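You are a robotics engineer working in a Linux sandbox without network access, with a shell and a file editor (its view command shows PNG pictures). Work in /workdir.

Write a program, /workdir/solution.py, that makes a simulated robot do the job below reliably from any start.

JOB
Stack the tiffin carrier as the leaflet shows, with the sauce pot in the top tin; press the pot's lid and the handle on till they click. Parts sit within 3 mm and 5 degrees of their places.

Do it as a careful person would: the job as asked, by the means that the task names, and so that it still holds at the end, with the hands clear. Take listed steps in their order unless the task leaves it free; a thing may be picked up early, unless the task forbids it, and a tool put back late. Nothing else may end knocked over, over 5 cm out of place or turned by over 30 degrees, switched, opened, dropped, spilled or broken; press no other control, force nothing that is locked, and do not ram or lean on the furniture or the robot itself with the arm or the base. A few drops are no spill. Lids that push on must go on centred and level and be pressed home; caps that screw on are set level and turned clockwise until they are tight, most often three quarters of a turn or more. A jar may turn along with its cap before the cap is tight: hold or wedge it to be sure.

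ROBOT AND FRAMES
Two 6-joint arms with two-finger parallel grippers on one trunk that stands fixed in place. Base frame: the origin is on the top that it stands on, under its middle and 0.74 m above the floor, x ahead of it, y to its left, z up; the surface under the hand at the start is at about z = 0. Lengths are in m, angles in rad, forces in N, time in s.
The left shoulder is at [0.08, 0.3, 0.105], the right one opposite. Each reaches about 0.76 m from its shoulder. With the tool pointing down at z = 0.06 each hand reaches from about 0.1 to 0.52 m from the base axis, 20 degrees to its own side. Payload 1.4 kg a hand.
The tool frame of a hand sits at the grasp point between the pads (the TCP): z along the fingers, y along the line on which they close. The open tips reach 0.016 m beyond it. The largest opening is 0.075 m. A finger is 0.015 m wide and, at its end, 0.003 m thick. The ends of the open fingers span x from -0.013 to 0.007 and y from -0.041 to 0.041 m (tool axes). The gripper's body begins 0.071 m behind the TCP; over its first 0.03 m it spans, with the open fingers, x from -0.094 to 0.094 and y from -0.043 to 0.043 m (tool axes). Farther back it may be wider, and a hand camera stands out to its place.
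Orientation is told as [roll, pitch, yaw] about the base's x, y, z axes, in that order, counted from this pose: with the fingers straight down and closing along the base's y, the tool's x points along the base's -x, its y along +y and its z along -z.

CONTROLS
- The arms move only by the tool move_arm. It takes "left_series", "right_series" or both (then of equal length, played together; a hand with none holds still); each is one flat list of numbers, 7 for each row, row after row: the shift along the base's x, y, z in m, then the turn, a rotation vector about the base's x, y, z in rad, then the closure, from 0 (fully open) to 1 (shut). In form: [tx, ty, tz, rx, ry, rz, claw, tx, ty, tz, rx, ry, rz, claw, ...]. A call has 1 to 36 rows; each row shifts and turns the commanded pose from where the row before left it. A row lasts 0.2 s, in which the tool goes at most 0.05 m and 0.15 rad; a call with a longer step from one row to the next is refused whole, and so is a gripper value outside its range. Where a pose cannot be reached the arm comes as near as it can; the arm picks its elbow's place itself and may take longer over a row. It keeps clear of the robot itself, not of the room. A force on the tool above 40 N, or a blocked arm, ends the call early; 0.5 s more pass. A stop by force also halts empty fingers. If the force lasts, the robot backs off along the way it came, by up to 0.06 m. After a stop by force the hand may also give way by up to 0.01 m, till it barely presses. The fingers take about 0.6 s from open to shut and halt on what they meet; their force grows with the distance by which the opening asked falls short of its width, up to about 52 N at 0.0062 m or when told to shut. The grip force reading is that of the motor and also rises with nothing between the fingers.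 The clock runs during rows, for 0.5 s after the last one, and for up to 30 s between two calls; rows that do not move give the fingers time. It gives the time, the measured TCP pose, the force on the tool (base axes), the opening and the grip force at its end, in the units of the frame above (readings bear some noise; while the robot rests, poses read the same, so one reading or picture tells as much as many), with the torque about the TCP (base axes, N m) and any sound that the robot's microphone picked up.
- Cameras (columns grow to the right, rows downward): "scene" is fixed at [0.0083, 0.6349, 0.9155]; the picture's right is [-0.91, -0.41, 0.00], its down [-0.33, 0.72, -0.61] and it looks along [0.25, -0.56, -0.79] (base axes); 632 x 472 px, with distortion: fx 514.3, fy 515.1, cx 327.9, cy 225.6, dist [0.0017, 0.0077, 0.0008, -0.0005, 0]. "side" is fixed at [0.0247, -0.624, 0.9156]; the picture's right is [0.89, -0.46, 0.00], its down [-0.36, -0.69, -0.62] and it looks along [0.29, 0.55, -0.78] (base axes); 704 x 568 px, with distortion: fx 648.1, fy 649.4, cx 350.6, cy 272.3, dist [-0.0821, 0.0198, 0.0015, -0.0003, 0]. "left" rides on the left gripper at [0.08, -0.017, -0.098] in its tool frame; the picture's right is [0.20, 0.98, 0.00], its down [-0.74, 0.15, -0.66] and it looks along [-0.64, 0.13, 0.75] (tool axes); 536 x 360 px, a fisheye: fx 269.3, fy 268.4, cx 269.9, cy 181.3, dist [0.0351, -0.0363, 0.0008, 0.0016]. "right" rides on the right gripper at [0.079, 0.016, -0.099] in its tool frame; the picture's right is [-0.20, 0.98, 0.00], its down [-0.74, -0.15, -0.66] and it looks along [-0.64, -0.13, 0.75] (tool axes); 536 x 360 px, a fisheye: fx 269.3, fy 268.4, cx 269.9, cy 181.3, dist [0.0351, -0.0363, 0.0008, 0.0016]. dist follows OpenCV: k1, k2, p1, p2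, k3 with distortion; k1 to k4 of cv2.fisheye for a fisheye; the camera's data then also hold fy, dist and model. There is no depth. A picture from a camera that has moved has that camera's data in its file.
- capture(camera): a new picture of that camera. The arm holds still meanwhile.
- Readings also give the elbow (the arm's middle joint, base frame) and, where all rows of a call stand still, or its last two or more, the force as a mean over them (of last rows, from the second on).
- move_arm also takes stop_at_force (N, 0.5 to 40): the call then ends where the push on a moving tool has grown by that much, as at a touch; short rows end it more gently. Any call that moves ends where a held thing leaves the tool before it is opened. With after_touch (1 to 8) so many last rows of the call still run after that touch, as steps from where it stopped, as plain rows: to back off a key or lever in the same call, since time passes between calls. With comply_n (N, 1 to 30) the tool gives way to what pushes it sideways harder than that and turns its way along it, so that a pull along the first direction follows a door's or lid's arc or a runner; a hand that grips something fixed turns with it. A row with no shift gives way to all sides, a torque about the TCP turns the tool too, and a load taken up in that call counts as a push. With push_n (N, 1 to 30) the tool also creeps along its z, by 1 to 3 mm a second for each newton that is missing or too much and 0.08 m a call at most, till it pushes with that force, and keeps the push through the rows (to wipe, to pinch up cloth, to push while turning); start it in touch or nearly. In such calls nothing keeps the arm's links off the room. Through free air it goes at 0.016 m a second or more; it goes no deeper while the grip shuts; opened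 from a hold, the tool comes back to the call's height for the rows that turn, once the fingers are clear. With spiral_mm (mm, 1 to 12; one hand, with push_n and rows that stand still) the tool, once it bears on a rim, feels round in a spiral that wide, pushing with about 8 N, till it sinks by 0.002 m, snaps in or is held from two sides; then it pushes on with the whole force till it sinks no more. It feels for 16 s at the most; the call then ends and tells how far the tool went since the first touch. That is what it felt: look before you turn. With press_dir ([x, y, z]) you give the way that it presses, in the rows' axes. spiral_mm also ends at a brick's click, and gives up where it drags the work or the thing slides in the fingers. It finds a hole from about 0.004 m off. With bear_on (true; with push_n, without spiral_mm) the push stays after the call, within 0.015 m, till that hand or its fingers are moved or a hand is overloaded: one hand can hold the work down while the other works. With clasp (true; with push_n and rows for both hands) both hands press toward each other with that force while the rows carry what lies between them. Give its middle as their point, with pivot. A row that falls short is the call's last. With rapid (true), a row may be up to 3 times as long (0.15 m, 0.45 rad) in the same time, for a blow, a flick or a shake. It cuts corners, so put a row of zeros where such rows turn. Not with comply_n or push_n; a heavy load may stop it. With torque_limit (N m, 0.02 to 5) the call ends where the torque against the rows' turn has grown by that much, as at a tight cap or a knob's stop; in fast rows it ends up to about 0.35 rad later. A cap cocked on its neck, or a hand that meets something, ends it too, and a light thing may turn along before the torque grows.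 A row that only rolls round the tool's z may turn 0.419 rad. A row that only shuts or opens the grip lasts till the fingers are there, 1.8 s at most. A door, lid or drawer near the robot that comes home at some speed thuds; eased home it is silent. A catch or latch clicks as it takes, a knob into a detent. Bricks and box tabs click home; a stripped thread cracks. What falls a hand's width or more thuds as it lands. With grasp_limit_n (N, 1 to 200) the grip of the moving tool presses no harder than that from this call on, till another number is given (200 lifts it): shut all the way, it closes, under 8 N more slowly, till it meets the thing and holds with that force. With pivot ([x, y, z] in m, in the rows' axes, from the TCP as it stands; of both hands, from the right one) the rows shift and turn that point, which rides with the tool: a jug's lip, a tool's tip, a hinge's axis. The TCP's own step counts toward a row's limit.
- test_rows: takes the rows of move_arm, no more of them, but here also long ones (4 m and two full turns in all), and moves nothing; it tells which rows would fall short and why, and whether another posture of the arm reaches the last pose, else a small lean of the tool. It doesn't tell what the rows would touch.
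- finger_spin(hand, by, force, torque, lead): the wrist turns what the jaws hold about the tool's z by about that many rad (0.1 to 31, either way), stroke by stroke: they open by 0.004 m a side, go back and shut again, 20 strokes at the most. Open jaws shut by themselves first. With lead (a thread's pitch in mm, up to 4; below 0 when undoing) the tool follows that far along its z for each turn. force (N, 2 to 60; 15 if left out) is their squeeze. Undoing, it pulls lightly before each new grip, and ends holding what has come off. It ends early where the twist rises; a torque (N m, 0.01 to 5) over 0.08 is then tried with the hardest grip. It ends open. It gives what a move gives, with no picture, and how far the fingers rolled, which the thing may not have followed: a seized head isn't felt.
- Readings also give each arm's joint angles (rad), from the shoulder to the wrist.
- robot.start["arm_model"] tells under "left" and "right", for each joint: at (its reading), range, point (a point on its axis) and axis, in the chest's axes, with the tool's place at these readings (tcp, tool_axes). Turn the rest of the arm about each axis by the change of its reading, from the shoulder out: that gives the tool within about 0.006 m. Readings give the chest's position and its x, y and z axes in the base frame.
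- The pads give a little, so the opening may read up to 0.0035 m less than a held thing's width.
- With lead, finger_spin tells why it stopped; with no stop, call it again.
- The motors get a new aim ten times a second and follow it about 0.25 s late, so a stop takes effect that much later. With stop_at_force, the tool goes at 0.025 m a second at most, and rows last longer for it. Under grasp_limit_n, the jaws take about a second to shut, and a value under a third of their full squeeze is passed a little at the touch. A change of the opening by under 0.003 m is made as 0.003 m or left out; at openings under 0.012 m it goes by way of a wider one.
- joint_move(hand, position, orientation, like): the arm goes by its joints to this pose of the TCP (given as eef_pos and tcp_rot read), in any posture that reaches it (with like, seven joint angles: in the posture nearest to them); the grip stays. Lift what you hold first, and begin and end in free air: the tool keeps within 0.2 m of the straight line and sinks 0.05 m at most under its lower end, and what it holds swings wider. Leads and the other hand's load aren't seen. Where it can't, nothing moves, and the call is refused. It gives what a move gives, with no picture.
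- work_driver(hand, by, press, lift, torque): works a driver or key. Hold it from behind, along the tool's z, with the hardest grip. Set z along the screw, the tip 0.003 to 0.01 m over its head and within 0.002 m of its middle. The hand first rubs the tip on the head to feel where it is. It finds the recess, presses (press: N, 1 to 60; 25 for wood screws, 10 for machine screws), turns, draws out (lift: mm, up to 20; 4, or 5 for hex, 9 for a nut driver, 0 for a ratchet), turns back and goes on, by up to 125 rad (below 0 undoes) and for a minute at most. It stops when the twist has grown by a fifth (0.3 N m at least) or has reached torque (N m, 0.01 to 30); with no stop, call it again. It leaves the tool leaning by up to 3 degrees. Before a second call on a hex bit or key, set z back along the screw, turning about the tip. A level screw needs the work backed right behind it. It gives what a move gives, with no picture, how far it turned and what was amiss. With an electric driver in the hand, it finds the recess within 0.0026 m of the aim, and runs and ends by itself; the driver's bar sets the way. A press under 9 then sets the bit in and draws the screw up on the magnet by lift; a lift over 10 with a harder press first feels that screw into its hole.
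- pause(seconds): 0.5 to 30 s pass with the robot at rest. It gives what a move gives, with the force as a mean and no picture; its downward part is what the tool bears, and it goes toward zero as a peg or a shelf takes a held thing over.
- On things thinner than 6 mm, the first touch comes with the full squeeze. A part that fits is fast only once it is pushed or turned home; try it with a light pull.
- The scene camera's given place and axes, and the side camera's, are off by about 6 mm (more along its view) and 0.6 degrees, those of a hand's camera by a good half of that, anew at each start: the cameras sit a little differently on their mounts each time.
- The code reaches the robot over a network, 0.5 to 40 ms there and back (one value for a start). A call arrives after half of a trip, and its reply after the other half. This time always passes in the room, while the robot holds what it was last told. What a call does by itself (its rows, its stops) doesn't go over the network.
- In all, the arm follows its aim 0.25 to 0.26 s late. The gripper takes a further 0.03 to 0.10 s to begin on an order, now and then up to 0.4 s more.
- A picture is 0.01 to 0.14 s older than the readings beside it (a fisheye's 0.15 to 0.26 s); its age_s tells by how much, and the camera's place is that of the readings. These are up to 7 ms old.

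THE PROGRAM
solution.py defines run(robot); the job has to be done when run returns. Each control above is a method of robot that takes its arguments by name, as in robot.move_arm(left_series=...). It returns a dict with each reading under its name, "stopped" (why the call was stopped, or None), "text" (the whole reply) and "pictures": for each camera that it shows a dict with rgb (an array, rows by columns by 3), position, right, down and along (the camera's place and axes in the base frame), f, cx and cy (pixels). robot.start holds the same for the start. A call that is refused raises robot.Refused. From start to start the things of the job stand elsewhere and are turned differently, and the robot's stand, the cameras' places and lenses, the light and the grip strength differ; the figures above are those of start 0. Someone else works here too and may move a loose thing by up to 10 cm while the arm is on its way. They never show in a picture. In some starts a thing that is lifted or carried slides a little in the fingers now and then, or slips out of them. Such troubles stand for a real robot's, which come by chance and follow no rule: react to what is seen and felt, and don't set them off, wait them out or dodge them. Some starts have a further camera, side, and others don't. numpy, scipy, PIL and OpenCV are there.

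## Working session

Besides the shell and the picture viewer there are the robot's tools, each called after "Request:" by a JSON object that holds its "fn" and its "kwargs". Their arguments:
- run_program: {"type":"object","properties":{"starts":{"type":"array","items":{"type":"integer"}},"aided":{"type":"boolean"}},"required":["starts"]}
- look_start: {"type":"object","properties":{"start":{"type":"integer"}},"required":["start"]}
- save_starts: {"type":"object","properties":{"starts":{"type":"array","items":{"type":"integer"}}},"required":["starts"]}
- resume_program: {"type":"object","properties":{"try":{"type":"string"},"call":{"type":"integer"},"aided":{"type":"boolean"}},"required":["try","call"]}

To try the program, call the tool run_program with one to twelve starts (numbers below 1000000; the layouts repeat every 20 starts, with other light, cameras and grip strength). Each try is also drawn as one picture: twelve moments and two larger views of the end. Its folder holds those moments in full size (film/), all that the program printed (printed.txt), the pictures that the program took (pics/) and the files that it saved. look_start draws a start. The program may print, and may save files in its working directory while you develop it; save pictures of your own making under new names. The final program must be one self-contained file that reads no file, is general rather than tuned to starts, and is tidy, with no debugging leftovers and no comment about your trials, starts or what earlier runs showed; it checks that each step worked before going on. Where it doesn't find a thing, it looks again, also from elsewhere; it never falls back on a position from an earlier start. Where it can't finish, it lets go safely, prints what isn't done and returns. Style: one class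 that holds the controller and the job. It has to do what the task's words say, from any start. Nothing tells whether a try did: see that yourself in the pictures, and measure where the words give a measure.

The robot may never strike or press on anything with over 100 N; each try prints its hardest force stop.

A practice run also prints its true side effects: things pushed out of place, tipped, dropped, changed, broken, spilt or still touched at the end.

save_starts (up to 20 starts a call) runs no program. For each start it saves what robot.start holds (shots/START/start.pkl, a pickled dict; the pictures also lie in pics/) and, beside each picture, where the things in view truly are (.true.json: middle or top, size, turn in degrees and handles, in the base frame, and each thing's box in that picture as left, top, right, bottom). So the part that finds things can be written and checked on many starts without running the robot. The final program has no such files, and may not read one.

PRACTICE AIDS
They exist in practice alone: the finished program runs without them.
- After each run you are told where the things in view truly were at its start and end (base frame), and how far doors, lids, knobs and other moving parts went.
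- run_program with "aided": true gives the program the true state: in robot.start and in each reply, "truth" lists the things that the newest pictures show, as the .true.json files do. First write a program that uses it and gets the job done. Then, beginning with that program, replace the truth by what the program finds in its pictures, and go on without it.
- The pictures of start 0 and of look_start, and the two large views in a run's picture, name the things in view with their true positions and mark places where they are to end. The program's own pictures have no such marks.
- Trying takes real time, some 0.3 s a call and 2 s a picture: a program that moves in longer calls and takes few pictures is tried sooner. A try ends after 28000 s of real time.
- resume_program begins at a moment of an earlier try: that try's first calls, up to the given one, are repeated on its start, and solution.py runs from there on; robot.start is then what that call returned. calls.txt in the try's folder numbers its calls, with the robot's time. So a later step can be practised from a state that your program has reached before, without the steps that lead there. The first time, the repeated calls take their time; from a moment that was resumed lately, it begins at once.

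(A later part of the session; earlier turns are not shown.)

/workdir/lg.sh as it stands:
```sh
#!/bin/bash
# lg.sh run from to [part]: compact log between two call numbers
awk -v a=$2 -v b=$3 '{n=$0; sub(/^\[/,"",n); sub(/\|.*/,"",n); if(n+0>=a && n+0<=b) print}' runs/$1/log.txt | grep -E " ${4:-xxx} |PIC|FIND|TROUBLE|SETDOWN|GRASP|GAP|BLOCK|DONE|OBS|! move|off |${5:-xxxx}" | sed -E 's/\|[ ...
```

```bash
cd /workdir && W=130 ./lg.sh 032_start503 925 1325 lid 'DROPPED' | cut -c1-190 | head -120
```

```text
[929] DROPPED ([0.37, 0.426, 0.032], 61.0, 90, [-0.002, 0.067])
[929] FIND lid
[932] PIC 173 left [932] NEW lid sup 0.97 sh 1.00 e[ 4.3 0.1 -2.7] t91/90
[932] FIND lid
[935] PIC 174 left [935] lid sup 0.93 m1.00 sh 1.00 sur 21 e[ 3.3 -0.8 -1.3] t90/90
[935] GRASP lid left take 0.41 both -0.40 lean 65
[940] PIC 175 left [940] lid sup 0.95 m1.00 sh 0.85 sur 15 e[ 3. -1.3 -0.8] t91/90
[945] PIC 176 left [945] lid sup 0.96 m1.00 sh 1.00 sur 13 e[ 3. -1.2 -0.6] t91/90
[956] GAP 0.0476 force 60 [0.5 0.1 0.5]
[959] PIC 177 left [959] lid sup 0.92 m1.00 sh 0.85 sur 0 e[ 3.3 -1.1 -0.1] t93/89
[959] SETDOWN
[959] GRASP lid left take 0.92 both 0.46 lean 30
[959] GRASP lid left take 0.81 both 0.46 lean 30
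[959] GRASP lid left take 0.94 both 0.48 lean 35
[959] GRASP lid left take 0.82 both 0.48 lean 35
[959] GRASP lid left take 0.85 both 0.48 lean 35
[959] GRASP lid right take 0.90 both 0.36 lean 40
[959] GRASP lid left take 0.85 both 0.48 lean 40
[959] GRASP lid right take 0.82 both 0.36 lean 40
[959] GRASP lid right take 0.89 both 0.36 lean 45
[959] GRASP lid left take 0.93 both 0.48 lean 35
[987] FIND lid
[992] PIC 178 left [992] lid sup 0.96 m1.00 sh 1.00 sur 30 e[ 1.7 -3.1 -1. ] t180/180
[992] FIND lid
[996] PIC 179 left [996] lid sup 0.94 m1.00 sh 1.00 sur 6 e[ 1.8 -2.1 -1.6] t179/180
[996] GRASP lid left take 0.39 both -0.79 lean 140
[1002] PIC 180 left [1002] lid sup 0.97 m1.00 sh 1.00 sur 6 e[ 1.1 -1.1 -1.1] t179/180
[1009] PIC 181 left [1009] lid sup 0.97 m1.00 sh 1.00 sur 2 e[ 1.1 -1.2 -1.1] t179/180
[1017] GAP 0.0476 force 61 [ 0.1 -0.1 -0.7]
[1020] PIC 182 left [1020] lid sup 0.94 m1.00 sh 0.77 sur 0 e[ 0.9 -0.6 -0.9] t178/179
[1020] SETDOWN
[1020] GRASP lid left take 0.40 both -0.45 lean 75
[1020] GRASP lid left take 0.25 both -0.48 lean 80
[1020] GRASP lid left take 0.39 both -0.45 lean 75
[1020] GRASP lid left take 0.63 both -0.48 lean 80
[1020] GRASP lid left take 0.27 both -0.50 lean 85
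[1020] GRASP lid left take 0.29 both -0.53 lean 90
[1020] GRASP lid left take 0.47 both -0.40 lean 65
[1020] GRASP lid left take 0.32 both -0.37 lean 60
[1020] GRASP lid left take 0.52 both -0.37 lean 60
[1020] GRASP lid left take 0.76 both -0.42 lean 70
[1044] FIND lid
[1049] PIC 183 left [1049] NEW lid sup 0.97 sh 1.00 e[ 3.5 -1. -2.8] t179/180
[1049] FIND lid
[1052] PIC 184 left [1052] lid sup 0.94 m1.00 sh 1.00 sur 1 e[ 2.9 -0.4 -2.1] t180/180
[1052] GRASP lid left take 0.94 both -0.79 lean 140
[1057] PIC 185 left [1057] lid sup 0.97 m1.00 sh 1.00 sur 5 e[ 2.4 0.2 -1.6] t180/180
[1060] PIC 186 left [1060] lid sup 0.97 m1.00 sh 1.00 sur 3 e[ 2.4 0.3 -1.6] t180/180
[1068] GAP 0.0475 force 60 [0.4 0.6 0.7]
[1071] PIC 187 left [1071] lid sup 0.80 m1.00 sh 0.74 sur 1 e[ 2.6 0.6 -0.4] t178/179
[1071] SETDOWN
[1071] GRASP lid left take 0.77 both -0.48 lean 80
[1071] GRASP lid left take 0.76 both -0.45 lean 75
[1071] GRASP lid right take 0.90 both -0.32 lean 50
[1071] GRASP lid left take 0.84 both -0.45 lean 75
[1071] GRASP lid left take 0.80 both -0.48 lean 80
[1071] GRASP lid left take 0.47 both -0.42 lean 70
[1071] GRASP lid left take 0.48 both -0.40 lean 65
[1071] GRASP lid right take 0.97 both -0.29 lean 45
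[1071] GRASP lid left take 0.46 both -0.42 lean 70
[1071] GRASP lid right take 0.69 both -0.32 lean 50
[1073] ! move_arm {'stopped': 'stopped in row 4 (left hand): the held thing left the tool; the commanded pose is now the measured 
[1075] TROUBLE 'the lid part slipped out of the fingers')
[1075] FIND lid
[1081] PIC 188 left [1081] lid sup 0.94 m1.00 sh 1.00 sur 2 e[ 3.8 -0.5 -2. ] t180/180
[1081] FIND lid
[1084] PIC 189 left [1084] lid sup 0.95 m1.00 sh 1.00 sur 1 e[ 2.9 0.1 -2.1] t180/180
[1084] GRASP lid left take 0.89 both -0.76 lean 135
[1093] PIC 190 left [1093] lid sup 0.97 m1.00 sh 1.00 sur 3 e[ 2.2 -0.2 -1.4] t179/180
[1096] PIC 191 left [1096] lid sup 0.96 m1.00 sh 1.00 sur 2 e[ 2.2 -0.2 -1.4] t179/180
[1100] GAP 0.0476 force 60 [-0.1 0.9 1. ]
[1103] PIC 192 left [1103] lid sup 0.72 m1.00 sh 0.74 sur 0 e[2.6 0.5 0.1] t179/179
[1103] SETDOWN
[1103] GRASP lid right take 0.87 both -0.32 lean 50
[1103] GRASP lid left take 0.27 both -0.35 lean 55
[1103] GRASP lid left take 0.35 both -0.35 lean 55
[1103] GRASP lid right take 0.70 both -0.37 lean 60
[1103] GRASP lid left take 0.76 both -0.37 lean 60
[1103] GRASP lid left take 0.68 both -0.42 lean 70
[1103] GRASP lid left take 0.31 both -0.42 lean 70
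[1103] GRASP lid left take 0.77 both -0.37 lean 60
[1103] GRASP lid left take 0.64 both -0.35 lean 55
[1103] GRASP lid left take 0.76 both -0.40 lean 65
[1129] FIND lid
[1134] PIC 193 left [1134] lid FAIL e[ 2.4 32.8 15.2] t89/180
[1134] NEW lid sup 0.91 sh 1.00 e[ 4.4 -0.9 -0.6] t1/180
[1134] GRASP lid left take 0.98 both 0.47 lean 35
[1140] PIC 194 left [1140] lid sup 0.97 m1.00 sh 1.00 sur 1 e[ 4.3 -0.8 -2.2] t180/180
[1140] TROUBLE 'the lid part lies the other way up')
[1140] FIND lid
[1145] PIC 195 left [1145] lid sup 0.97 m1.00 sh 1.00 sur 3 e[ 4.3 -0.6 -2.2] t180/180
[1145] FIND lid
[1149] PIC 196 left [1149] lid sup 0.96 m1.00 sh 1.00 sur 3 e[ 4.2 -0.4 -2.1] t180/180
[1149] GRASP lid right take 0.66 both -0.76 lean 135
[1158] PIC 197 right [1158] lid sup 0.97 m1.00 sh 1.00 sur 6 e[ 4.1 -0.2 -1.9] t180/180
[1162] PIC 198 right [1162] lid sup 0.95 m1.00 sh 1.00 sur 6 e[ 4.1 -0.1 -2. ] t180/180
[1167] GAP 0.0477 force 60 [0. 0.8 0.7]
[1171] PIC 199 right [1171] lid sup 0.96 m1.00 sh 0.76 sur 1 e[ 5.8 0.4 -1. ] t180/179
[1171] SETDOWN
[1171] GRASP lid right take 0.57 both -0.37 lean 60
[1171] GRASP lid left take 0.32 both -0.32 lean 50
[1171] GRASP lid right take 0.75 both -0.42 lean 70
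[1171] GRASP lid right take 0.76 both -0.45 lean 75
[1171] GRASP lid right take 0.32 both -0.42 lean 70
[1171] GRASP lid right take 0.32 both -0.37 lean 60
[1171] GRASP lid right take 0.74 both -0.55 lean 95
[1171] GRASP lid right take 0.42 both -0.32 lean 50
[1171] GRASP lid right take 0.32 both -0.45 lean 75
[1171] GRASP lid right take 0.32 both -0.40 lean 65
[1173] ! move_arm {'stopped': 'stopped in row 25 (right hand): the held thing left the tool; the commanded pose is now the measure
[1175] TROUBLE 'the lid part slipped out of the fingers')
[1175] FIND lid
[1181] PIC 200 right [1181] lid sup 0.95 m1.00 sh 1.00 sur 3 e[ 4.3 0.9 -2.1] t179/180
[1181] FIND lid
[1188] PIC 201 left [1188] lid sup 0.93 m1.00 sh 1.00 sur 12 e[ 4.2 -0.3 -0.4] t179/180
[1188] GRASP lid right take 0.49 both -0.74 lean 130
[1195] PIC 202 right [1195] lid sup 0.97 m1.00 sh 1.00 sur 10 e[ 4.2 -0.3 -0.4] t180/180
[1199] PIC 203 right [1199] lid sup 0.97 m1.00 sh 1.00 sur 4 e[ 4.3 -0.2 -0.5] t180/180
[1203] GAP 0.0472 force 60 [-0.6 0.1 0. ]
[1207] PIC 204 right [1207] lid sup 0.76 m1.00 sh 0.75 sur 1 e[ 5.6 1.4 -0.4] t179/180
```

```bash
cd /workdir && W=130 ./lg.sh 032_start508 478 850 pot 'DROPPED' | uniq -f1 | cut -c1-200 | awk '/GRASP/{g++; if(g>1) next} !/GRASP/{g=0} {print}' | head -90
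```

```text
[482] DROPPED ([0.373, 0.366, 0.03], 134.0, 86, [0.001, 0.06])
[482] FIND pot
[485] PIC 96 left [489] PIC 97 left [492] PIC 98 scene [493] PIC 99 side [496] PIC 100 left [496] NEW pot sup 0.81 sh 0.71 e[7.5 0.8 2.6] t160/86
[496] FIND pot
[499] PIC 101 left [499] pot sup 0.78 m1.00 sh 0.71 sur 175 e[ 3.5 -1.2 5.4] t149/86
[499] GRASP pot left take 0.44 both -0.71 lean 125
[504] PIC 102 left [504] pot FAIL e[ 3. -1.8 4.9] t149/86
[504] TROUBLE 'the pot part is not where it was')
[504] FIND pot
[509] PIC 103 left [512] PIC 104 left [512] pot sup 0.66 m1.00 sh 0.71 sur 13 e[ 4.7 -0.8 4.4] t150/86
[512] FIND pot
[515] PIC 105 left [522] PIC 106 left [522] pot sup 0.82 m1.00 sh 0.71 sur 70 e[ 5.1 -0. 4.4] t157/86
[522] GRASP pot left take 0.56 both -0.76 lean 135
[528] PIC 107 left [528] pot FAIL e[ 5.1 -0. 4.4] t157/86
[528] TROUBLE 'the pot part is not where it was')
[528] FIND pot
[533] PIC 108 left [536] PIC 109 left [536] pot sup 0.67 m1.00 sh 0.71 sur 42 e[ 7.8 -0.9 3.9] t163/86
[536] FIND pot
[540] PIC 110 left [543] PIC 111 left [543] pot sup 0.84 m1.00 sh 0.71 sur 83 e[ 5.7 -2.5 5.1] t155/86
[543] GRASP pot left take 0.75 both -0.76 lean 135
[548] PIC 112 left [548] pot FAIL e[ 5.7 -2.5 5.1] t155/86
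[548] TROUBLE 'the pot part is not where it was')
[548] FIND pot
[553] PIC 113 left [556] PIC 114 left [556] pot sup 0.59 m1.00 sh 0.71 sur 13 e[5.4 0. 5.7] t154/86
[556] FIND pot
[559] PIC 115 left [562] PIC 116 left [562] pot sup 0.64 m1.00 sh 0.71 sur 1 e[ 5.3 -0.2 5.8] t154/86
[562] GRASP pot left take 0.78 both -0.79 lean 140
[567] PIC 117 left [567] pot FAIL e[ 5.3 -0.2 5.8] t154/86
[567] TROUBLE 'the pot part is not where it was')
[567] FIND pot
[571] PIC 118 left [571] pot sup 0.68 m1.00 sh 0.70 sur 2 e[ 5.6 -0.4 5.7] t154/86
[571] FIND pot
[575] PIC 119 left [575] pot FAIL e[ 5.6 -0.7 5.7] t154/86
[578] PIC 120 left [578] pot sup 0.78 m1.00 sh 0.71 sur 56 e[ 4.8 -0.5 4.2] t156/86
[578] GRASP pot left take 0.74 both -0.87 lean 155
[583] PIC 121 left [583] pot FAIL e[ 4.7 -0.2 4. ] t156/86
[583] TROUBLE 'the pot part is not where it was')
[583] FIND pot
[588] PIC 122 left [588] pot sup 0.79 m1.00 sh 0.71 sur 130 e[ 5.2 -3.4 5.3] t148/86
[588] FIND pot
[591] PIC 123 left [594] PIC 124 left [594] pot FAIL e[ 4.9 -4.9 5. ] t148/86
[597] PIC 125 scene [598] PIC 126 side [601] PIC 127 left [605] PIC 128 left [609] PIC 129 left [612] PIC 130 left [615] PIC 131 scene [616] PIC 132 side [619] PIC 133 left [625] PIC 134 right [630] P
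[644] GRASP pot left take 0.30 both -0.42 lean 70
[651] PIC 141 left [651] pot sup 0.70 m1.00 sh 0.59 sur 94 e[13. 1.5 -5.2] t90/86
[654] PIC 142 left [654] pot sup 0.64 m1.00 sh 0.71 sur 60 e[12.8 1.2 -4.6] t90/86
[670] BLOCKED 11 [ 0. 1. -4.6 0.8 0.1 -0.4] [-0.9 -0.1 -0.2]
[672] GAP 0.0415 force 16 [-0.6 -0.1 -0.2]
[675] PIC 143 left [675] pot sup 0.70 m1.00 sh 0.54 sur 2 e[12.9 1.3 -4.8] t90/86
[675] SETDOWN
[675] GRASP pot left take 0.67 both 0.37 lean 25
[699] FIND pot
[704] PIC 144 left [704] pot FAIL e[21.1 7.2 8.5] t18/180
[704] NEW pot sup 0.90 sh 0.71 e[ 7.6 -1.1 0.5] t176/180
[704] FIND pot
[707] PIC 145 left [707] pot sup 0.91 m1.00 sh 0.71 sur 0 e[ 7.6 -0.9 0.5] t176/180
[707] GRASP pot left take 0.49 both -0.82 lean 145
[712] PIC 146 left [712] pot sup 0.76 m1.00 sh 0.71 sur 15 e[ 7.4 -1.2 1.1] t177/180
[719] PIC 147 left [719] pot sup 0.75 m1.00 sh 0.71 sur 16 e[ 7.2 -1.3 1.2] t177/180
[729] GAP 0.0410 force 17 [-0.5 0.1 0.8]
[732] PIC 148 left [732] pot sup 0.76 m1.00 sh 0.57 sur 6 e[5.6 2.7 0.6] t175/179
[732] SETDOWN
[732] GRASP pot left take 0.71 both -0.50 lean 85
[759] FIND pot
[764] PIC 149 left [764] pot sup 0.84 m1.00 sh 0.71 sur 5 e[6.9 1. 2.3] t98/100
[764] FIND pot
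[768] PIC 150 left [768] pot sup 0.72 m1.00 sh 0.71 sur 15 e[7.6 1.3 2.1] t99/100
[768] GRASP pot left take 0.43 both -0.40 lean 65
[774] PIC 151 left [774] pot sup 0.75 m1.00 sh 0.49 sur 50 e[ 7. -0.4 1. ] t95/100
[777] PIC 152 left [777] pot sup 0.87 m1.00 sh 0.59 sur 180 e[3.5 1.8 5.8] t100/100
[785] GAP 0.0416 force 16 [ 0.9 0. -0.1]
[788] PIC 153 left [788] pot sup 0.77 m1.00 sh 0.54 sur 17 e[ 8. 0.1 -1.4] t104/100
[788] SETDOWN
[788] GRASP pot left take 0.91 both 0.36 lean 30
[830] FIND pot
[836] PIC 154 right [836] pot sup 0.95 m1.00 sh 0.74 sur 41 e[-0.7 0.9 5.5] t2/0
[836] GRASP pot right take 0.80 both 0.37 lean 30
[843] PIC 155 right [843] pot FAIL e[75. 26.3 4.1] t1/0
[843] TROUBLE 'the pot part is not where it was')
```

```bash
cd /workdir && grep -n -E "TROUBLE|DROPPED|DONE|SETDOWN" runs/032_start516/log.txt | cut -c1-150; W=130 ./lg.sh 032_start516 365 450 '(pink|blue|yellow|frame)' 'DROPPED' | cut -c1-220 | head -70
```

```text
143:[153|232] DONE green ([0.405, 0.001, 0.035], -90.0, 0, [0.012, 0.057])
253:[269|400] DONE yellow ([0.405, 0.001, 0.076], -90.0, 0, [0.053, 0.098])
365:[355|549] DONE blue ([0.405, 0.0, 0.117], 91.0, 0, [0.094, 0.139])
401:[410|657] TROUBLE 'the stack is not where it was')
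478:[488|802] DONE pink ([0.405, 0.005, 0.158], -95.0, 0, [0.135, 0.18])
499:[529|859] DROPPED ([0.355, 0.161, 0.022], 121.0, 0, [0.008, 0.035])
524:[564|931] DROPPED ([0.31, -0.179, 0.03], 180.0, 86, [-0.002, 0.063])
592:[637|1090] TROUBLE 'the pot part is not to be found')
667:[716|1238] SETDOWN
755:[816|1455] DONE pot ([0.404, 0.004, 0.156], 70.0, 0, [0.142, 0.169])
776:[857|1516] DROPPED ([0.356, -0.221, 0.016], -127.0, 180, [0.008, 0.024])
789:[869|1536] TROUBLE 'the lid part lies the other way up')
815:[902|1581] SETDOWN
864:[1001|1793] TROUBLE 'the lid part is not seen in the hand')
893:[1027|1829] SETDOWN
894:[1027|1832] TROUBLE 'there is no spot to set the lid part down')
898:[1035|1857] DROPPED ([0.296, -0.08, 0.016], -14.0, 180, [0.008, 0.024])
933:[1086|1943] TROUBLE 'the lid part is not seen in the hand')
967:[1128|2001] SETDOWN
1005:[1187|2135] SETDOWN
1037:[1239|2257] DROPPED ([0.338, 0.139, 0.032], 11.0, 90, [0.001, 0.064])
1068:[1261|2297] SETDOWN
1108:[1324|2466] DROPPED ([0.36, -0.193, 0.032], 38.0, 90, [0.001, 0.063])
1132:[1358|2510] SETDOWN
1173:[1406|2616] SETDOWN
1186:[1409|2634] TROUBLE 'the lid part slipped out of the fingers')
1213:[1442|2673] SETDOWN
1260:[1507|2815] SETDOWN
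1373:[1651|3166] DONE lid ([0.406, 0.005, 0.166], -28.0, 0, [0.159, 0.174])
1443:[1737|3334] DONE cover ([0.406, 0.005, 0.19], -114.0, 0, [0.176, 0.204])
1462:[1769|3381] SETDOWN
1569:[1922|3890] DONE handle ([0.406, 0.004, 0.234], 85.0, 0, [0.205, 0.262])
[367] PIC 79 left [367] pink sup 0.87 m0.64 sh 0.74 sur 3 e[-1.2 3.8 -1.1] y0.3 t1/0
[373] PIC 80 left [373] pink sup 0.89 m0.70 sh 0.75 sur 1 e[-1.2 3.9 -1.1] y0.2 t1/0
[378] GAP 0.0024 force 52 [0.8 1.1 1.1]
[381] PIC 81 left [381] pink sup 0.81 m0.76 sh 0.62 sur 8 e[-0.6 5.1 -0.2] y0.5 t2/2
[387] OBS ['right', 'left']
[391] PIC 82 right [391] pink sup 0.80 m0.53 sh 0.65 sur 3 e[0.2 3.4 1.8] y0.4 t1/1
[391] blue sup 0.74 m0.55 sh 0.72 sur 2 e[-1.4 4.1 0.1] y-0.3 t0/0
[391] frame sup 0.66 m0.71 sh 0.53 sur 2 e[-1.6 4.1 -0.5] y0.3 t0/0
[392] PIC 83 left [392] pink sup 0.79 m0.75 sh 0.62 sur 3 e[-0.3 3.7 0.8] y0.4 t1/1
[392] blue sup 0.82 m0.58 sh 0.41 sur 10 e[-1.1 4.1 0.5] y-0.2 t0/0
[409] PIC 84 right [409] pink sup 0.82 m0.64 sh 0.68 sur 47 e[-0.9 3.7 1. ] y0.6 t2/2
[410] PIC 85 left [410] pink sup 0.84 m0.68 sh 0.63 sur 4 e[-0.5 4.2 0.8] y0.6 t2/2
[410] TROUBLE 'the stack is not where it was')
[410] off pink h0: 2.5 56.3 t2.1 [-2.4 -0.6 -0.1] ([0.404, -0.002, 0.213], -89.0, 2) ([0.405, 0.004, 0.113], -94.0)
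[424] PIC 86 left [424] pink sup 0.84 m0.69 sh 0.63 sur 21 e[-1.5 4.3 1.6] y1.1 t0/1
[427] PIC 87 right [427] pink sup 0.80 m0.79 sh 0.58 sur 4 e[-2.1 4.5 0.8] y0.7 t1/1
[432] PIC 88 right [432] pink sup 0.77 m0.58 sh 0.62 sur 11 e[-1.7 3.9 0.5] y0.6 t1/1
[435] PIC 89 right [435] pink sup 0.87 m0.82 sh 0.51 sur 5 e[-2.2 4.1 1. ] y0.6 t1/1
[439] PIC 90 right [439] pink sup 0.90 m0.72 sh 0.73 sur 10 e[-2.3 3.8 0.9] y0.6 t1/1
[439] blue sup 0.73 m0.56 sh 0.64 sur 1 e[-2.7 3.8 0.3] y-0.3 t0/0
[439] frame sup 0.63 m0.62 sh 0.52 sur 2 e[-2.9 3.8 -0.5] y0.3 t0/0
[441] OBS ['right', 'left']
[444] PIC 91 right [444] pink sup 0.84 m0.71 sh 0.52 sur 7 e[-2.2 4.6 0.1] y0.8 t0/0
[444] blue sup 0.80 m0.61 sh 0.61 sur 7 e[-2.5 4.6 0.1] y-0.2 t1/0
[445] PIC 92 left [445] pink sup 0.84 m0.69 sh 0.63 sur 10 e[-2.2 4.1 0.2] y0.7 t0/0
[445] blue sup 0.79 m0.57 sh 0.32 sur 15 e[-2.4 4.2 0.3] y-0.1 t1/0
```

```bash
cd /workdir && ls && wc -l src/*.py final_a.py && cat build.sh && cp final_a.py solution.py
```

```text
base.py
build.sh
cal.py
cam.py
crop.py
dbg.py
e1.py
e10.py
e11.py
e2.py
e3.py
e4.py
e5.py
e6.py
e7.py
e8.py
e9.py
ed.py
edit1.py
edit2.py
em.py
ev.pkl
ev.py
evs.py
f0.txt
f1.txt
face.py
final_a.py
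gb.py
job.py
kin.py
leaf.py
lg.sh
lint.py
mont.py
mv.py
obs.py
off.py
otest.py
p_after.txt
p_before.txt
pics
potcal.py
potcal2.py
prof.py
pt2.py
ptest.py
rel.py
rel_n20
rel_n21
rel_new0
rel_new1
rel_old0
rel_old1
relsum.py
rp.py
rt.py
runs
shots
solution.py
solution_dbg.py
src
src_024
src_026
src_027
start0
t.py
t1.py
t2.py
t3.py
t4.py
t5.py
t6.py
t7.py
tab.py
tt.py
v
x1.py
x2.py
x3.py
x4.py
x5.py
x6.py
   471 src/a_geo.py
   462 src/b_see.py
   178 src/c_find.py
   228 src/d_plan.py
   131 src/e_move.py
   131 src/f_look.py
   323 src/g_job.py
  1882 final_a.py
  3806 total
#!/bin/bash
# build.sh [debug modules]: joins the sources
cd /workdir; cat src/[a-z]_*.py > job.py; cat job.py "$@" > solution.py
```

```bash
cd /workdir && cat src/g_job.py
```

```text
    # ------------------------------------------------------------ taking and letting go

    def grips(self, hand, name):
        """Whether the opening reads as it does with this part between the fingers."""
        width = STEPS[name]['width'] * MM
        return max(width - 7 * MM, 1.2 * MM) < self.gap(hand) < width + 6 * MM

    def loosen(self, name, cov):
        """From now on a part is believed to ride with nothing."""
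        T = self.part(name)
        self.holder.pop(name, None)
        if name in self.done:
            self.done.remove(name)
        self.believe(name, T, cov)

    def check_hold(self, hand):
        """Makes sure that a hand still holds its part."""
        name = self.held(hand)
        if name and not self.grips(hand, name):
            self.loosen(name, spread(25, 5, 6, 25))
            T = self.value[name]
            self.value[name] = shift([*T[:2, 3], BOARD]) @ spin('z', yaw_of(T))
            raise Trouble(f'the {name} part slipped out of the fingers')

    def see_in_hand(self, hand):
        """Measures how the part sits between the fingers; tells whether it was seen."""
        name = self.held(hand)
        view, fits = self.look(hand, [name])
        return bool(fits[name] or self.track(view, name, spread(8, 8, 14, 14)))

    def take(self, name):
        """Picks a part up, looking at it on the way."""
        ease, _, hand, grasp = self.choose_grasp(name, self.part(name))
        if ease < -0.2:
            raise Trouble(f'no hand gets at the {name} part')
        planned, step = self.part(name), STEPS[name]
        self.park(OTHER[hand])
        self.set_fingers(hand, (step['width'] + TAKING_ROOM) * MM)
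        self.travel(hand, self.joints_to(hand, self.backed_off(name, planned @ grasp, 0.045)))
        for by, within in ((0.045, 4 * MM), (0.022, 1.5 * MM)):
            self.creep(hand, self.backed_off(name, self.part(name) @ grasp, by), within)
            fit = self.look(hand, [name])[1][name]
            if not fit or np.linalg.norm((self.part(name) - planned)[:3, 3]) > 0.03:
                raise Trouble(f'the {name} part is not where it was')
            if self.part(name)[:3, 2] @ planned[:3, 2] < 0:
                raise Trouble(f'the {name} part lies the other way up')
        self.creep(hand, self.backed_off(name, self.part(name) @ grasp, 0.022), 1.5 * MM)
        self.creep(hand, self.part(name) @ grasp, 1.2 * MM, 5)
        if np.linalg.norm((self.part(name) @ grasp - self.tool(hand))[:3, 3]) < 6.5 * MM:
            self.set_fingers(hand, 0, grasp_limit_n=step['squeeze'])
        if not self.grips(hand, name):
            self.withdraw(hand, name)
            raise Trouble(f'the fingers missed the {name} part')
        self.believe(name, inv(self.tool(hand)) @ self.part(name), spread(2, 2, 3, 3))
        self.holder[name] = hand
        if self.at_stack(name):
            self.see_in_hand(hand)
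            return
        taken = self.tool(hand)
        self.glide(hand, shift(UP * 0.055) @ taken)
        self.check_hold(hand)
        if not self.see_in_hand(hand):
            self.put_down(hand, taken)
            raise Trouble(f'the {name} part is not seen in the hand')

    def withdraw(self, hand, name):
        """Opens the fingers a little and draws them off a part."""
        self.set_fingers(hand, (STEPS[name]['width'] + LEAVING_ROOM) * MM)
        self.creep(hand, self.backed_off(name, self.tool(hand), 0.024), 4 * MM)

    def release(self, hand):
        name = self.held(hand)
        self.loosen(name, spread(2, 2, 3, 3))
        self.withdraw(hand, name)

    def put_down(self, hand, tool):
        """Lowers the held part onto what is under it, at about this pose of the tool, and lets go."""
        self.creep(hand, shift(UP * 0.008) @ tool, 2 * MM, 4)
        self.touch_down(hand, 9)
        self.release(hand)

    def free_spots(self, hand, name, rests, least_room):
        """Poses on the board, out of these ways of resting, in which a hand can leave its part."""
        draw, count, skin = self.random, 2000, SHAPES[name]['skin']
        rests = shift(-placed(rests, skin)[..., 2].min(-1)[:, None] * UP) @ rests
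        spots = self.part('frame')[:3, 3] + draw.uniform([-0.12, -0.35, 0], [0.06, 0.35, 0], (count, 3))
        poses = shift(spots) @ spin('z', draw.uniform(0, 2 * np.pi, count)) @ draw.choice(rests, count)
        room = np.min([self.part_distance(other, placed(poses, skin)).min(-1)
                       for other in self.known() if other != name], 0)
        poses = poses[room > least_room]
        tools = poses @ inv(self.value[name])
        tools = np.array([shift(UP * 0.055) @ tools, self.backed_off(name, tools, 0.024), tools])
        return poses[self.ease(hand, name, tools, LEAVING_ROOM) > 0.15]

    def set_down(self, hand):
        """Lays the held part on a free spot of the board, turned so that it is easy to take again.
        A pot or lid that cannot be held upright there is let go as nearly upright as can be."""
        name = self.held(hand)
        grasp = inv(self.value[name])
        if name in RIGHTING:
            choices = [pose(np.outer([tilt, -tilt], [0, 0, 0, *grasp[:3, 1]]) * DEG) for tilt in RIGHTING[name]['tilts']]
        else:
            choices = [np.vstack([rest @ spin('z', [0, np.pi]) for rest, _ in self.resting_poses(name)])]
        searches = [(0.06, 5), (0.025, 1)] if name in RIGHTING else [(0.025, 5), (0.025, 1), (0.015, 1)]
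        for (least_room, enough), rests in itertools.product(searches, choices):
            poses = self.free_spots(hand, name, rests, least_room)
            if len(poses) >= enough:
                break
        else:
            raise Trouble(f'there is no spot to set the {name} part down')
        effort = travel_of(self.joints_to(hand, poses @ grasp) - self.posture[hand])
        poses = poses[effort <= np.quantile(effort, 0.5 if name in RIGHTING else 1)]
        tool = max(poses[:10], key=lambda T: self.choose_grasp(name, T)[1]) @ grasp
        self.park(OTHER[hand])
        self.travel(hand, self.joints_to(hand, shift(UP * 0.055) @ tool))
        self.put_down(hand, tool)

    # ------------------------------------------------------------ stacking

    def next_part(self):
        return next((name for name in STEPS if name not in self.done), None)

    def at_stack(self, name):
        """Whether a part is in or right over its place."""
        if name not in self.value or 'frame' not in self.value:
            return False
        return np.linalg.norm((self.part(name) - self.part('frame'))[:2, 3]) < 0.035

    def seated(self, name):
        """Whether a part is seen in its place, and was heard to click if it has to."""
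        across, upward, tilt = self.off_place(name)
        return (across < (4.5 if 'guides' in SHAPES[name] else 3) * MM and abs(upward) < 3 * MM and tilt < 4.5 * DEG
                and ('click' not in STEPS[name] or name in self.clicked))

    def off_place(self, name, height=0.0):
        """How far a part is from a height over its place: across, upward, and in tilt."""
        T, points = self.part(name), SHAPES[name].get('guides', np.zeros((1, 3)))
        misses = placed(T, points) - placed(shift(UP * height) @ self.place_of(name), points)
        return np.linalg.norm(misses[..., :2], axis=-1).max(-1).min(), misses[0, :, 2].mean(), tilt_of(T)

    def post_observer(self, hand, name, turn):
        """Sets the free hand's camera where it sees a part go in; gives the cameras to use."""
        observer, way = OTHER[hand], self.way_in(name, self.place_of(name)[turn])
        q = self.joints_to(hand, way @ inv(self.value[name]))

        def sight():
            ray = self.camera(observer)[:3, 3] - way[1, :3, 3] - 0.02 * UP
            merit = 1.5 * min(unit(ray)[2], 0.4) - 1.5 * np.linalg.norm(ray)
            with self.imagine({hand: q[1]}):
                merit += self.share_seen(observer, name) + 0.6 * self.share_seen(observer, STEPS[name]['on'])
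            with self.imagine({hand: q[-1]}):
                return merit + 0.5 * self.share_seen(observer, name)

        try:
            self.go_and_see(observer, way[2, :3, 3] + 0.02 * UP, sight, (0.19, 0.32), (22 if name in TINS else 14, 65),
                            list(self.loaded_balls(hand, q[[0, 1, 3, 5]])))
        except Trouble:
            self.park(observer)
            return [hand]
        return [observer, hand]

    def watch(self, name, cameras, closely=False):
        """Measures a part and the stack with these cameras; closely, the stack has to be in sight."""
        stack = list(dict.fromkeys(['frame', *self.done[:len(TINS)][-2:], *self.done[-1:]]))
        fits = [self.look(camera, [name] + stack)[1] for camera in cameras]
        sightings = [fit[other] for fit in fits for other in stack]
        if not any(sightings) and (closely or False in sightings):
            self.doubt('frame', spread(12, 0, 0, 10))
            raise Trouble('the stack is not where it was')
        out_of_sight = name in self.holder and all(fit[name] is None for fit in fits)
        if not any(fit[name] for fit in fits) and not out_of_sight:
            raise Trouble(f'the {name} part is not seen at the stack')

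    def hold_over(self, name, turn, height, within):
        """Brings the held part to a height over its place; False if something is in the way."""
        target = shift(UP * height) @ self.place_of(name)[turn]
        return self.creep(self.holder[name], target @ inv(self.value[name]), within)

    def room_to_place(self, name, turn):
        """How far the arm keeps from its stops on the way in, as the part now sits in the fingers."""
        tools = self.way_in(name, self.place_of(name)[turn])[1:] @ inv(self.value[name])
        return joint_room(self.joints_to(self.holder[name], tools)).min()

    def line_up(self, name, turn, height, cameras, within):
        """Corrects the held part at a height over its place till the cameras see it there."""
        for attempt in range(8):
            if self.room_to_place(name, turn) < 0.015:
                raise Trouble(f'the {name} part has turned in the fingers')
            if not self.hold_over(name, turn, height, 0.7 * within):
                raise Trouble(f'the {name} part meets something over the stack')
            self.watch(name, cameras, closely=True)
            across, upward, tilt = self.off_place(name, height)
            if across < within * (1 + 0.1 * attempt) and abs(upward) < 3 * MM and tilt < 1.5 * DEG:
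                return
        raise Trouble(f'the {name} part does not line up')

    def lower(self, name, turn, cameras):
        """Lets a lined-up part down into its place, stage by stage."""
        step = STEPS[name]
        heights = [step['entry'] - 14, *range(step['entry'] - 45, 20, -45), 10] if name in TINS else []
        for height in heights:
            free = self.hold_over(name, turn, height * MM, 2.5 * MM)
            self.doubt('frame', spread(0.5, 0, 0, 0.3))
            self.watch(name, cameras)
            across, upward, tilt = self.off_place(name, height * MM)
            if across > 5 * MM or tilt > 4 * DEG or (upward > 4 * MM and not free):
                raise Trouble(f'the {name} tin sticks on the rods')
        rest = step.get('click', 0) * MM
        self.hold_over(name, turn, rest + MM, 1.5 * MM)
        self.touch_down(self.holder[name], 3)
        self.doubt('frame', spread(0.5, 0, 0, 0.3))
        self.watch(name, cameras)
        across, upward, tilt = self.off_place(name, rest)
        if max(across, upward) > (6.5 if name in TINS else 3.5) * MM or tilt > 4 * DEG:
            raise Trouble(f'the {name} part does not go down into its place')

    def lift_off(self, hand, name):
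        """Draws the held part up from its place and out from over the stack."""
        places = self.place_of(name)
        turn = np.linalg.norm(gap_between(self.part(name), places), axis=1).argmin()
        for height in np.arange(self.off_place(name)[1] + 0.03, STEPS[name]['hover'] * MM, 0.03):
            self.hold_over(name, turn, height, 3 * MM)
        for T in self.way_in(name, places[turn])[1::-1]:
            self.creep(hand, T @ inv(self.value[name]), 2.5 * MM)

    def put(self, hand, name):
        """Carries the held part to the stack and sets it into its place."""
        step = STEPS[name]
        ease = self.ease_of_placing(hand, name, inv(self.value[name])[None])[:, 0]
        turn = ease.argmax()
        if ease[turn] < -0.15 or self.room_to_place(name, turn) < 0.035:
            return self.set_down(hand)
        if self.setbacks:
            self.tie_to_frame(OTHER[hand])
        cameras = self.post_observer(hand, name, turn)
        gate = self.way_in(name, self.place_of(name)[turn])[0] @ inv(self.value[name])
        self.travel(hand, self.joints_to(hand, gate))
        self.watch(name, cameras)
        self.creep(hand, self.way_in(name, self.place_of(name)[turn])[0] @ inv(self.value[name]), 2.5 * MM)
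        if step['entry'] < step['hover']:
            self.line_up(name, turn, step['hover'] * MM, cameras, 2.5 * MM)
        self.line_up(name, turn, step['entry'] * MM, cameras, 1.2 * MM)
        self.lower(name, turn, cameras)
        if 'click' in step:
            self.press(hand, name)
            self.doubt('frame', spread(2, 0, 0, 1))
            self.doubt(name, spread(2, 3, 3, 3))
            self.watch(name, cameras)
        self.release(hand)
        self.watch(name, cameras)

    def count_in(self, name):
        """From now on a part that sits in its place rides with the frame."""
        T, places = self.part(name), self.place_of(name)
        place = places[np.linalg.norm(gap_between(T, places), axis=1).argmin()]
        between = moved(place, gap_between(place, T) * [0.5, 0.5, 0.3, 0, 0, 0])
        self.believe(name, inv(self.part('frame')) @ between, spread(0.8, 0.8, 0.7, 0.7))
        self.done.append(name)

    def try_to_stack(self, name):
        """Goes on with a part from wherever it is now."""
        if 'frame' not in self.value:
            self.find('frame')
        fresh = name not in self.holder
        if fresh:
            self.find(name)
            if self.at_stack(name) and self.seated(name):
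                return self.count_in(name)
            if toppled(name, self.part(name)):
                self.find(name)
                self.take(name)
                return self.set_down(self.holder[name])
            self.take(name)
        hand = self.holder[name]
        self.check_hold(hand)
        if self.at_stack(name):
            self.lift_off(hand, name)
        if not fresh and (not self.see_in_hand(hand) or self.setbacks % 3 == 0):
            return self.set_down(hand)
        self.put(hand, name)
        if self.at_stack(name) and self.seated(name):
            self.count_in(name)

    def stack(self, name):
        """Sets one part into its place, beginning again after any trouble."""
        for self.setbacks in range(10):
            try:
                self.try_to_stack(name)
            except self.mishaps as trouble:
                print(f'Setback: {trouble}.')
            if name in self.done:
                return
        raise Trouble(f'the {name} part could not be set in its place')

    def stand_clear(self, hand):
        """Sets down whatever a hand still holds and draws its arm back."""
        for _ in range(3):
            with contextlib.suppress(*self.mishaps):
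                name = self.held(hand)
                if name and self.at_stack(name):
                    self.lift_off(hand, name)
                if name:
                    self.set_down(hand)
                return self.park(hand)
        print(f'The {hand} arm could not be drawn back.')

    def work(self):
        """Does the job, leaves the hands clear and tells what is not done."""
        try:
            self.survey()
            for name in STEPS:
                self.stack(name)
        except self.mishaps as trouble:
            print(f'Stopped, because {trouble}.')
        for hand in sorted(SIDE, key=lambda hand: -self.tool(hand)[0, 3]):
            self.stand_clear(hand)
        missing = [name for name in STEPS if name not in self.done]
        print('Not in place: ' + ', '.join(missing) + '.' if missing else 'The tiffin carrier is stacked and closed.')


def run(robot):
    TiffinJob(robot).work()
```

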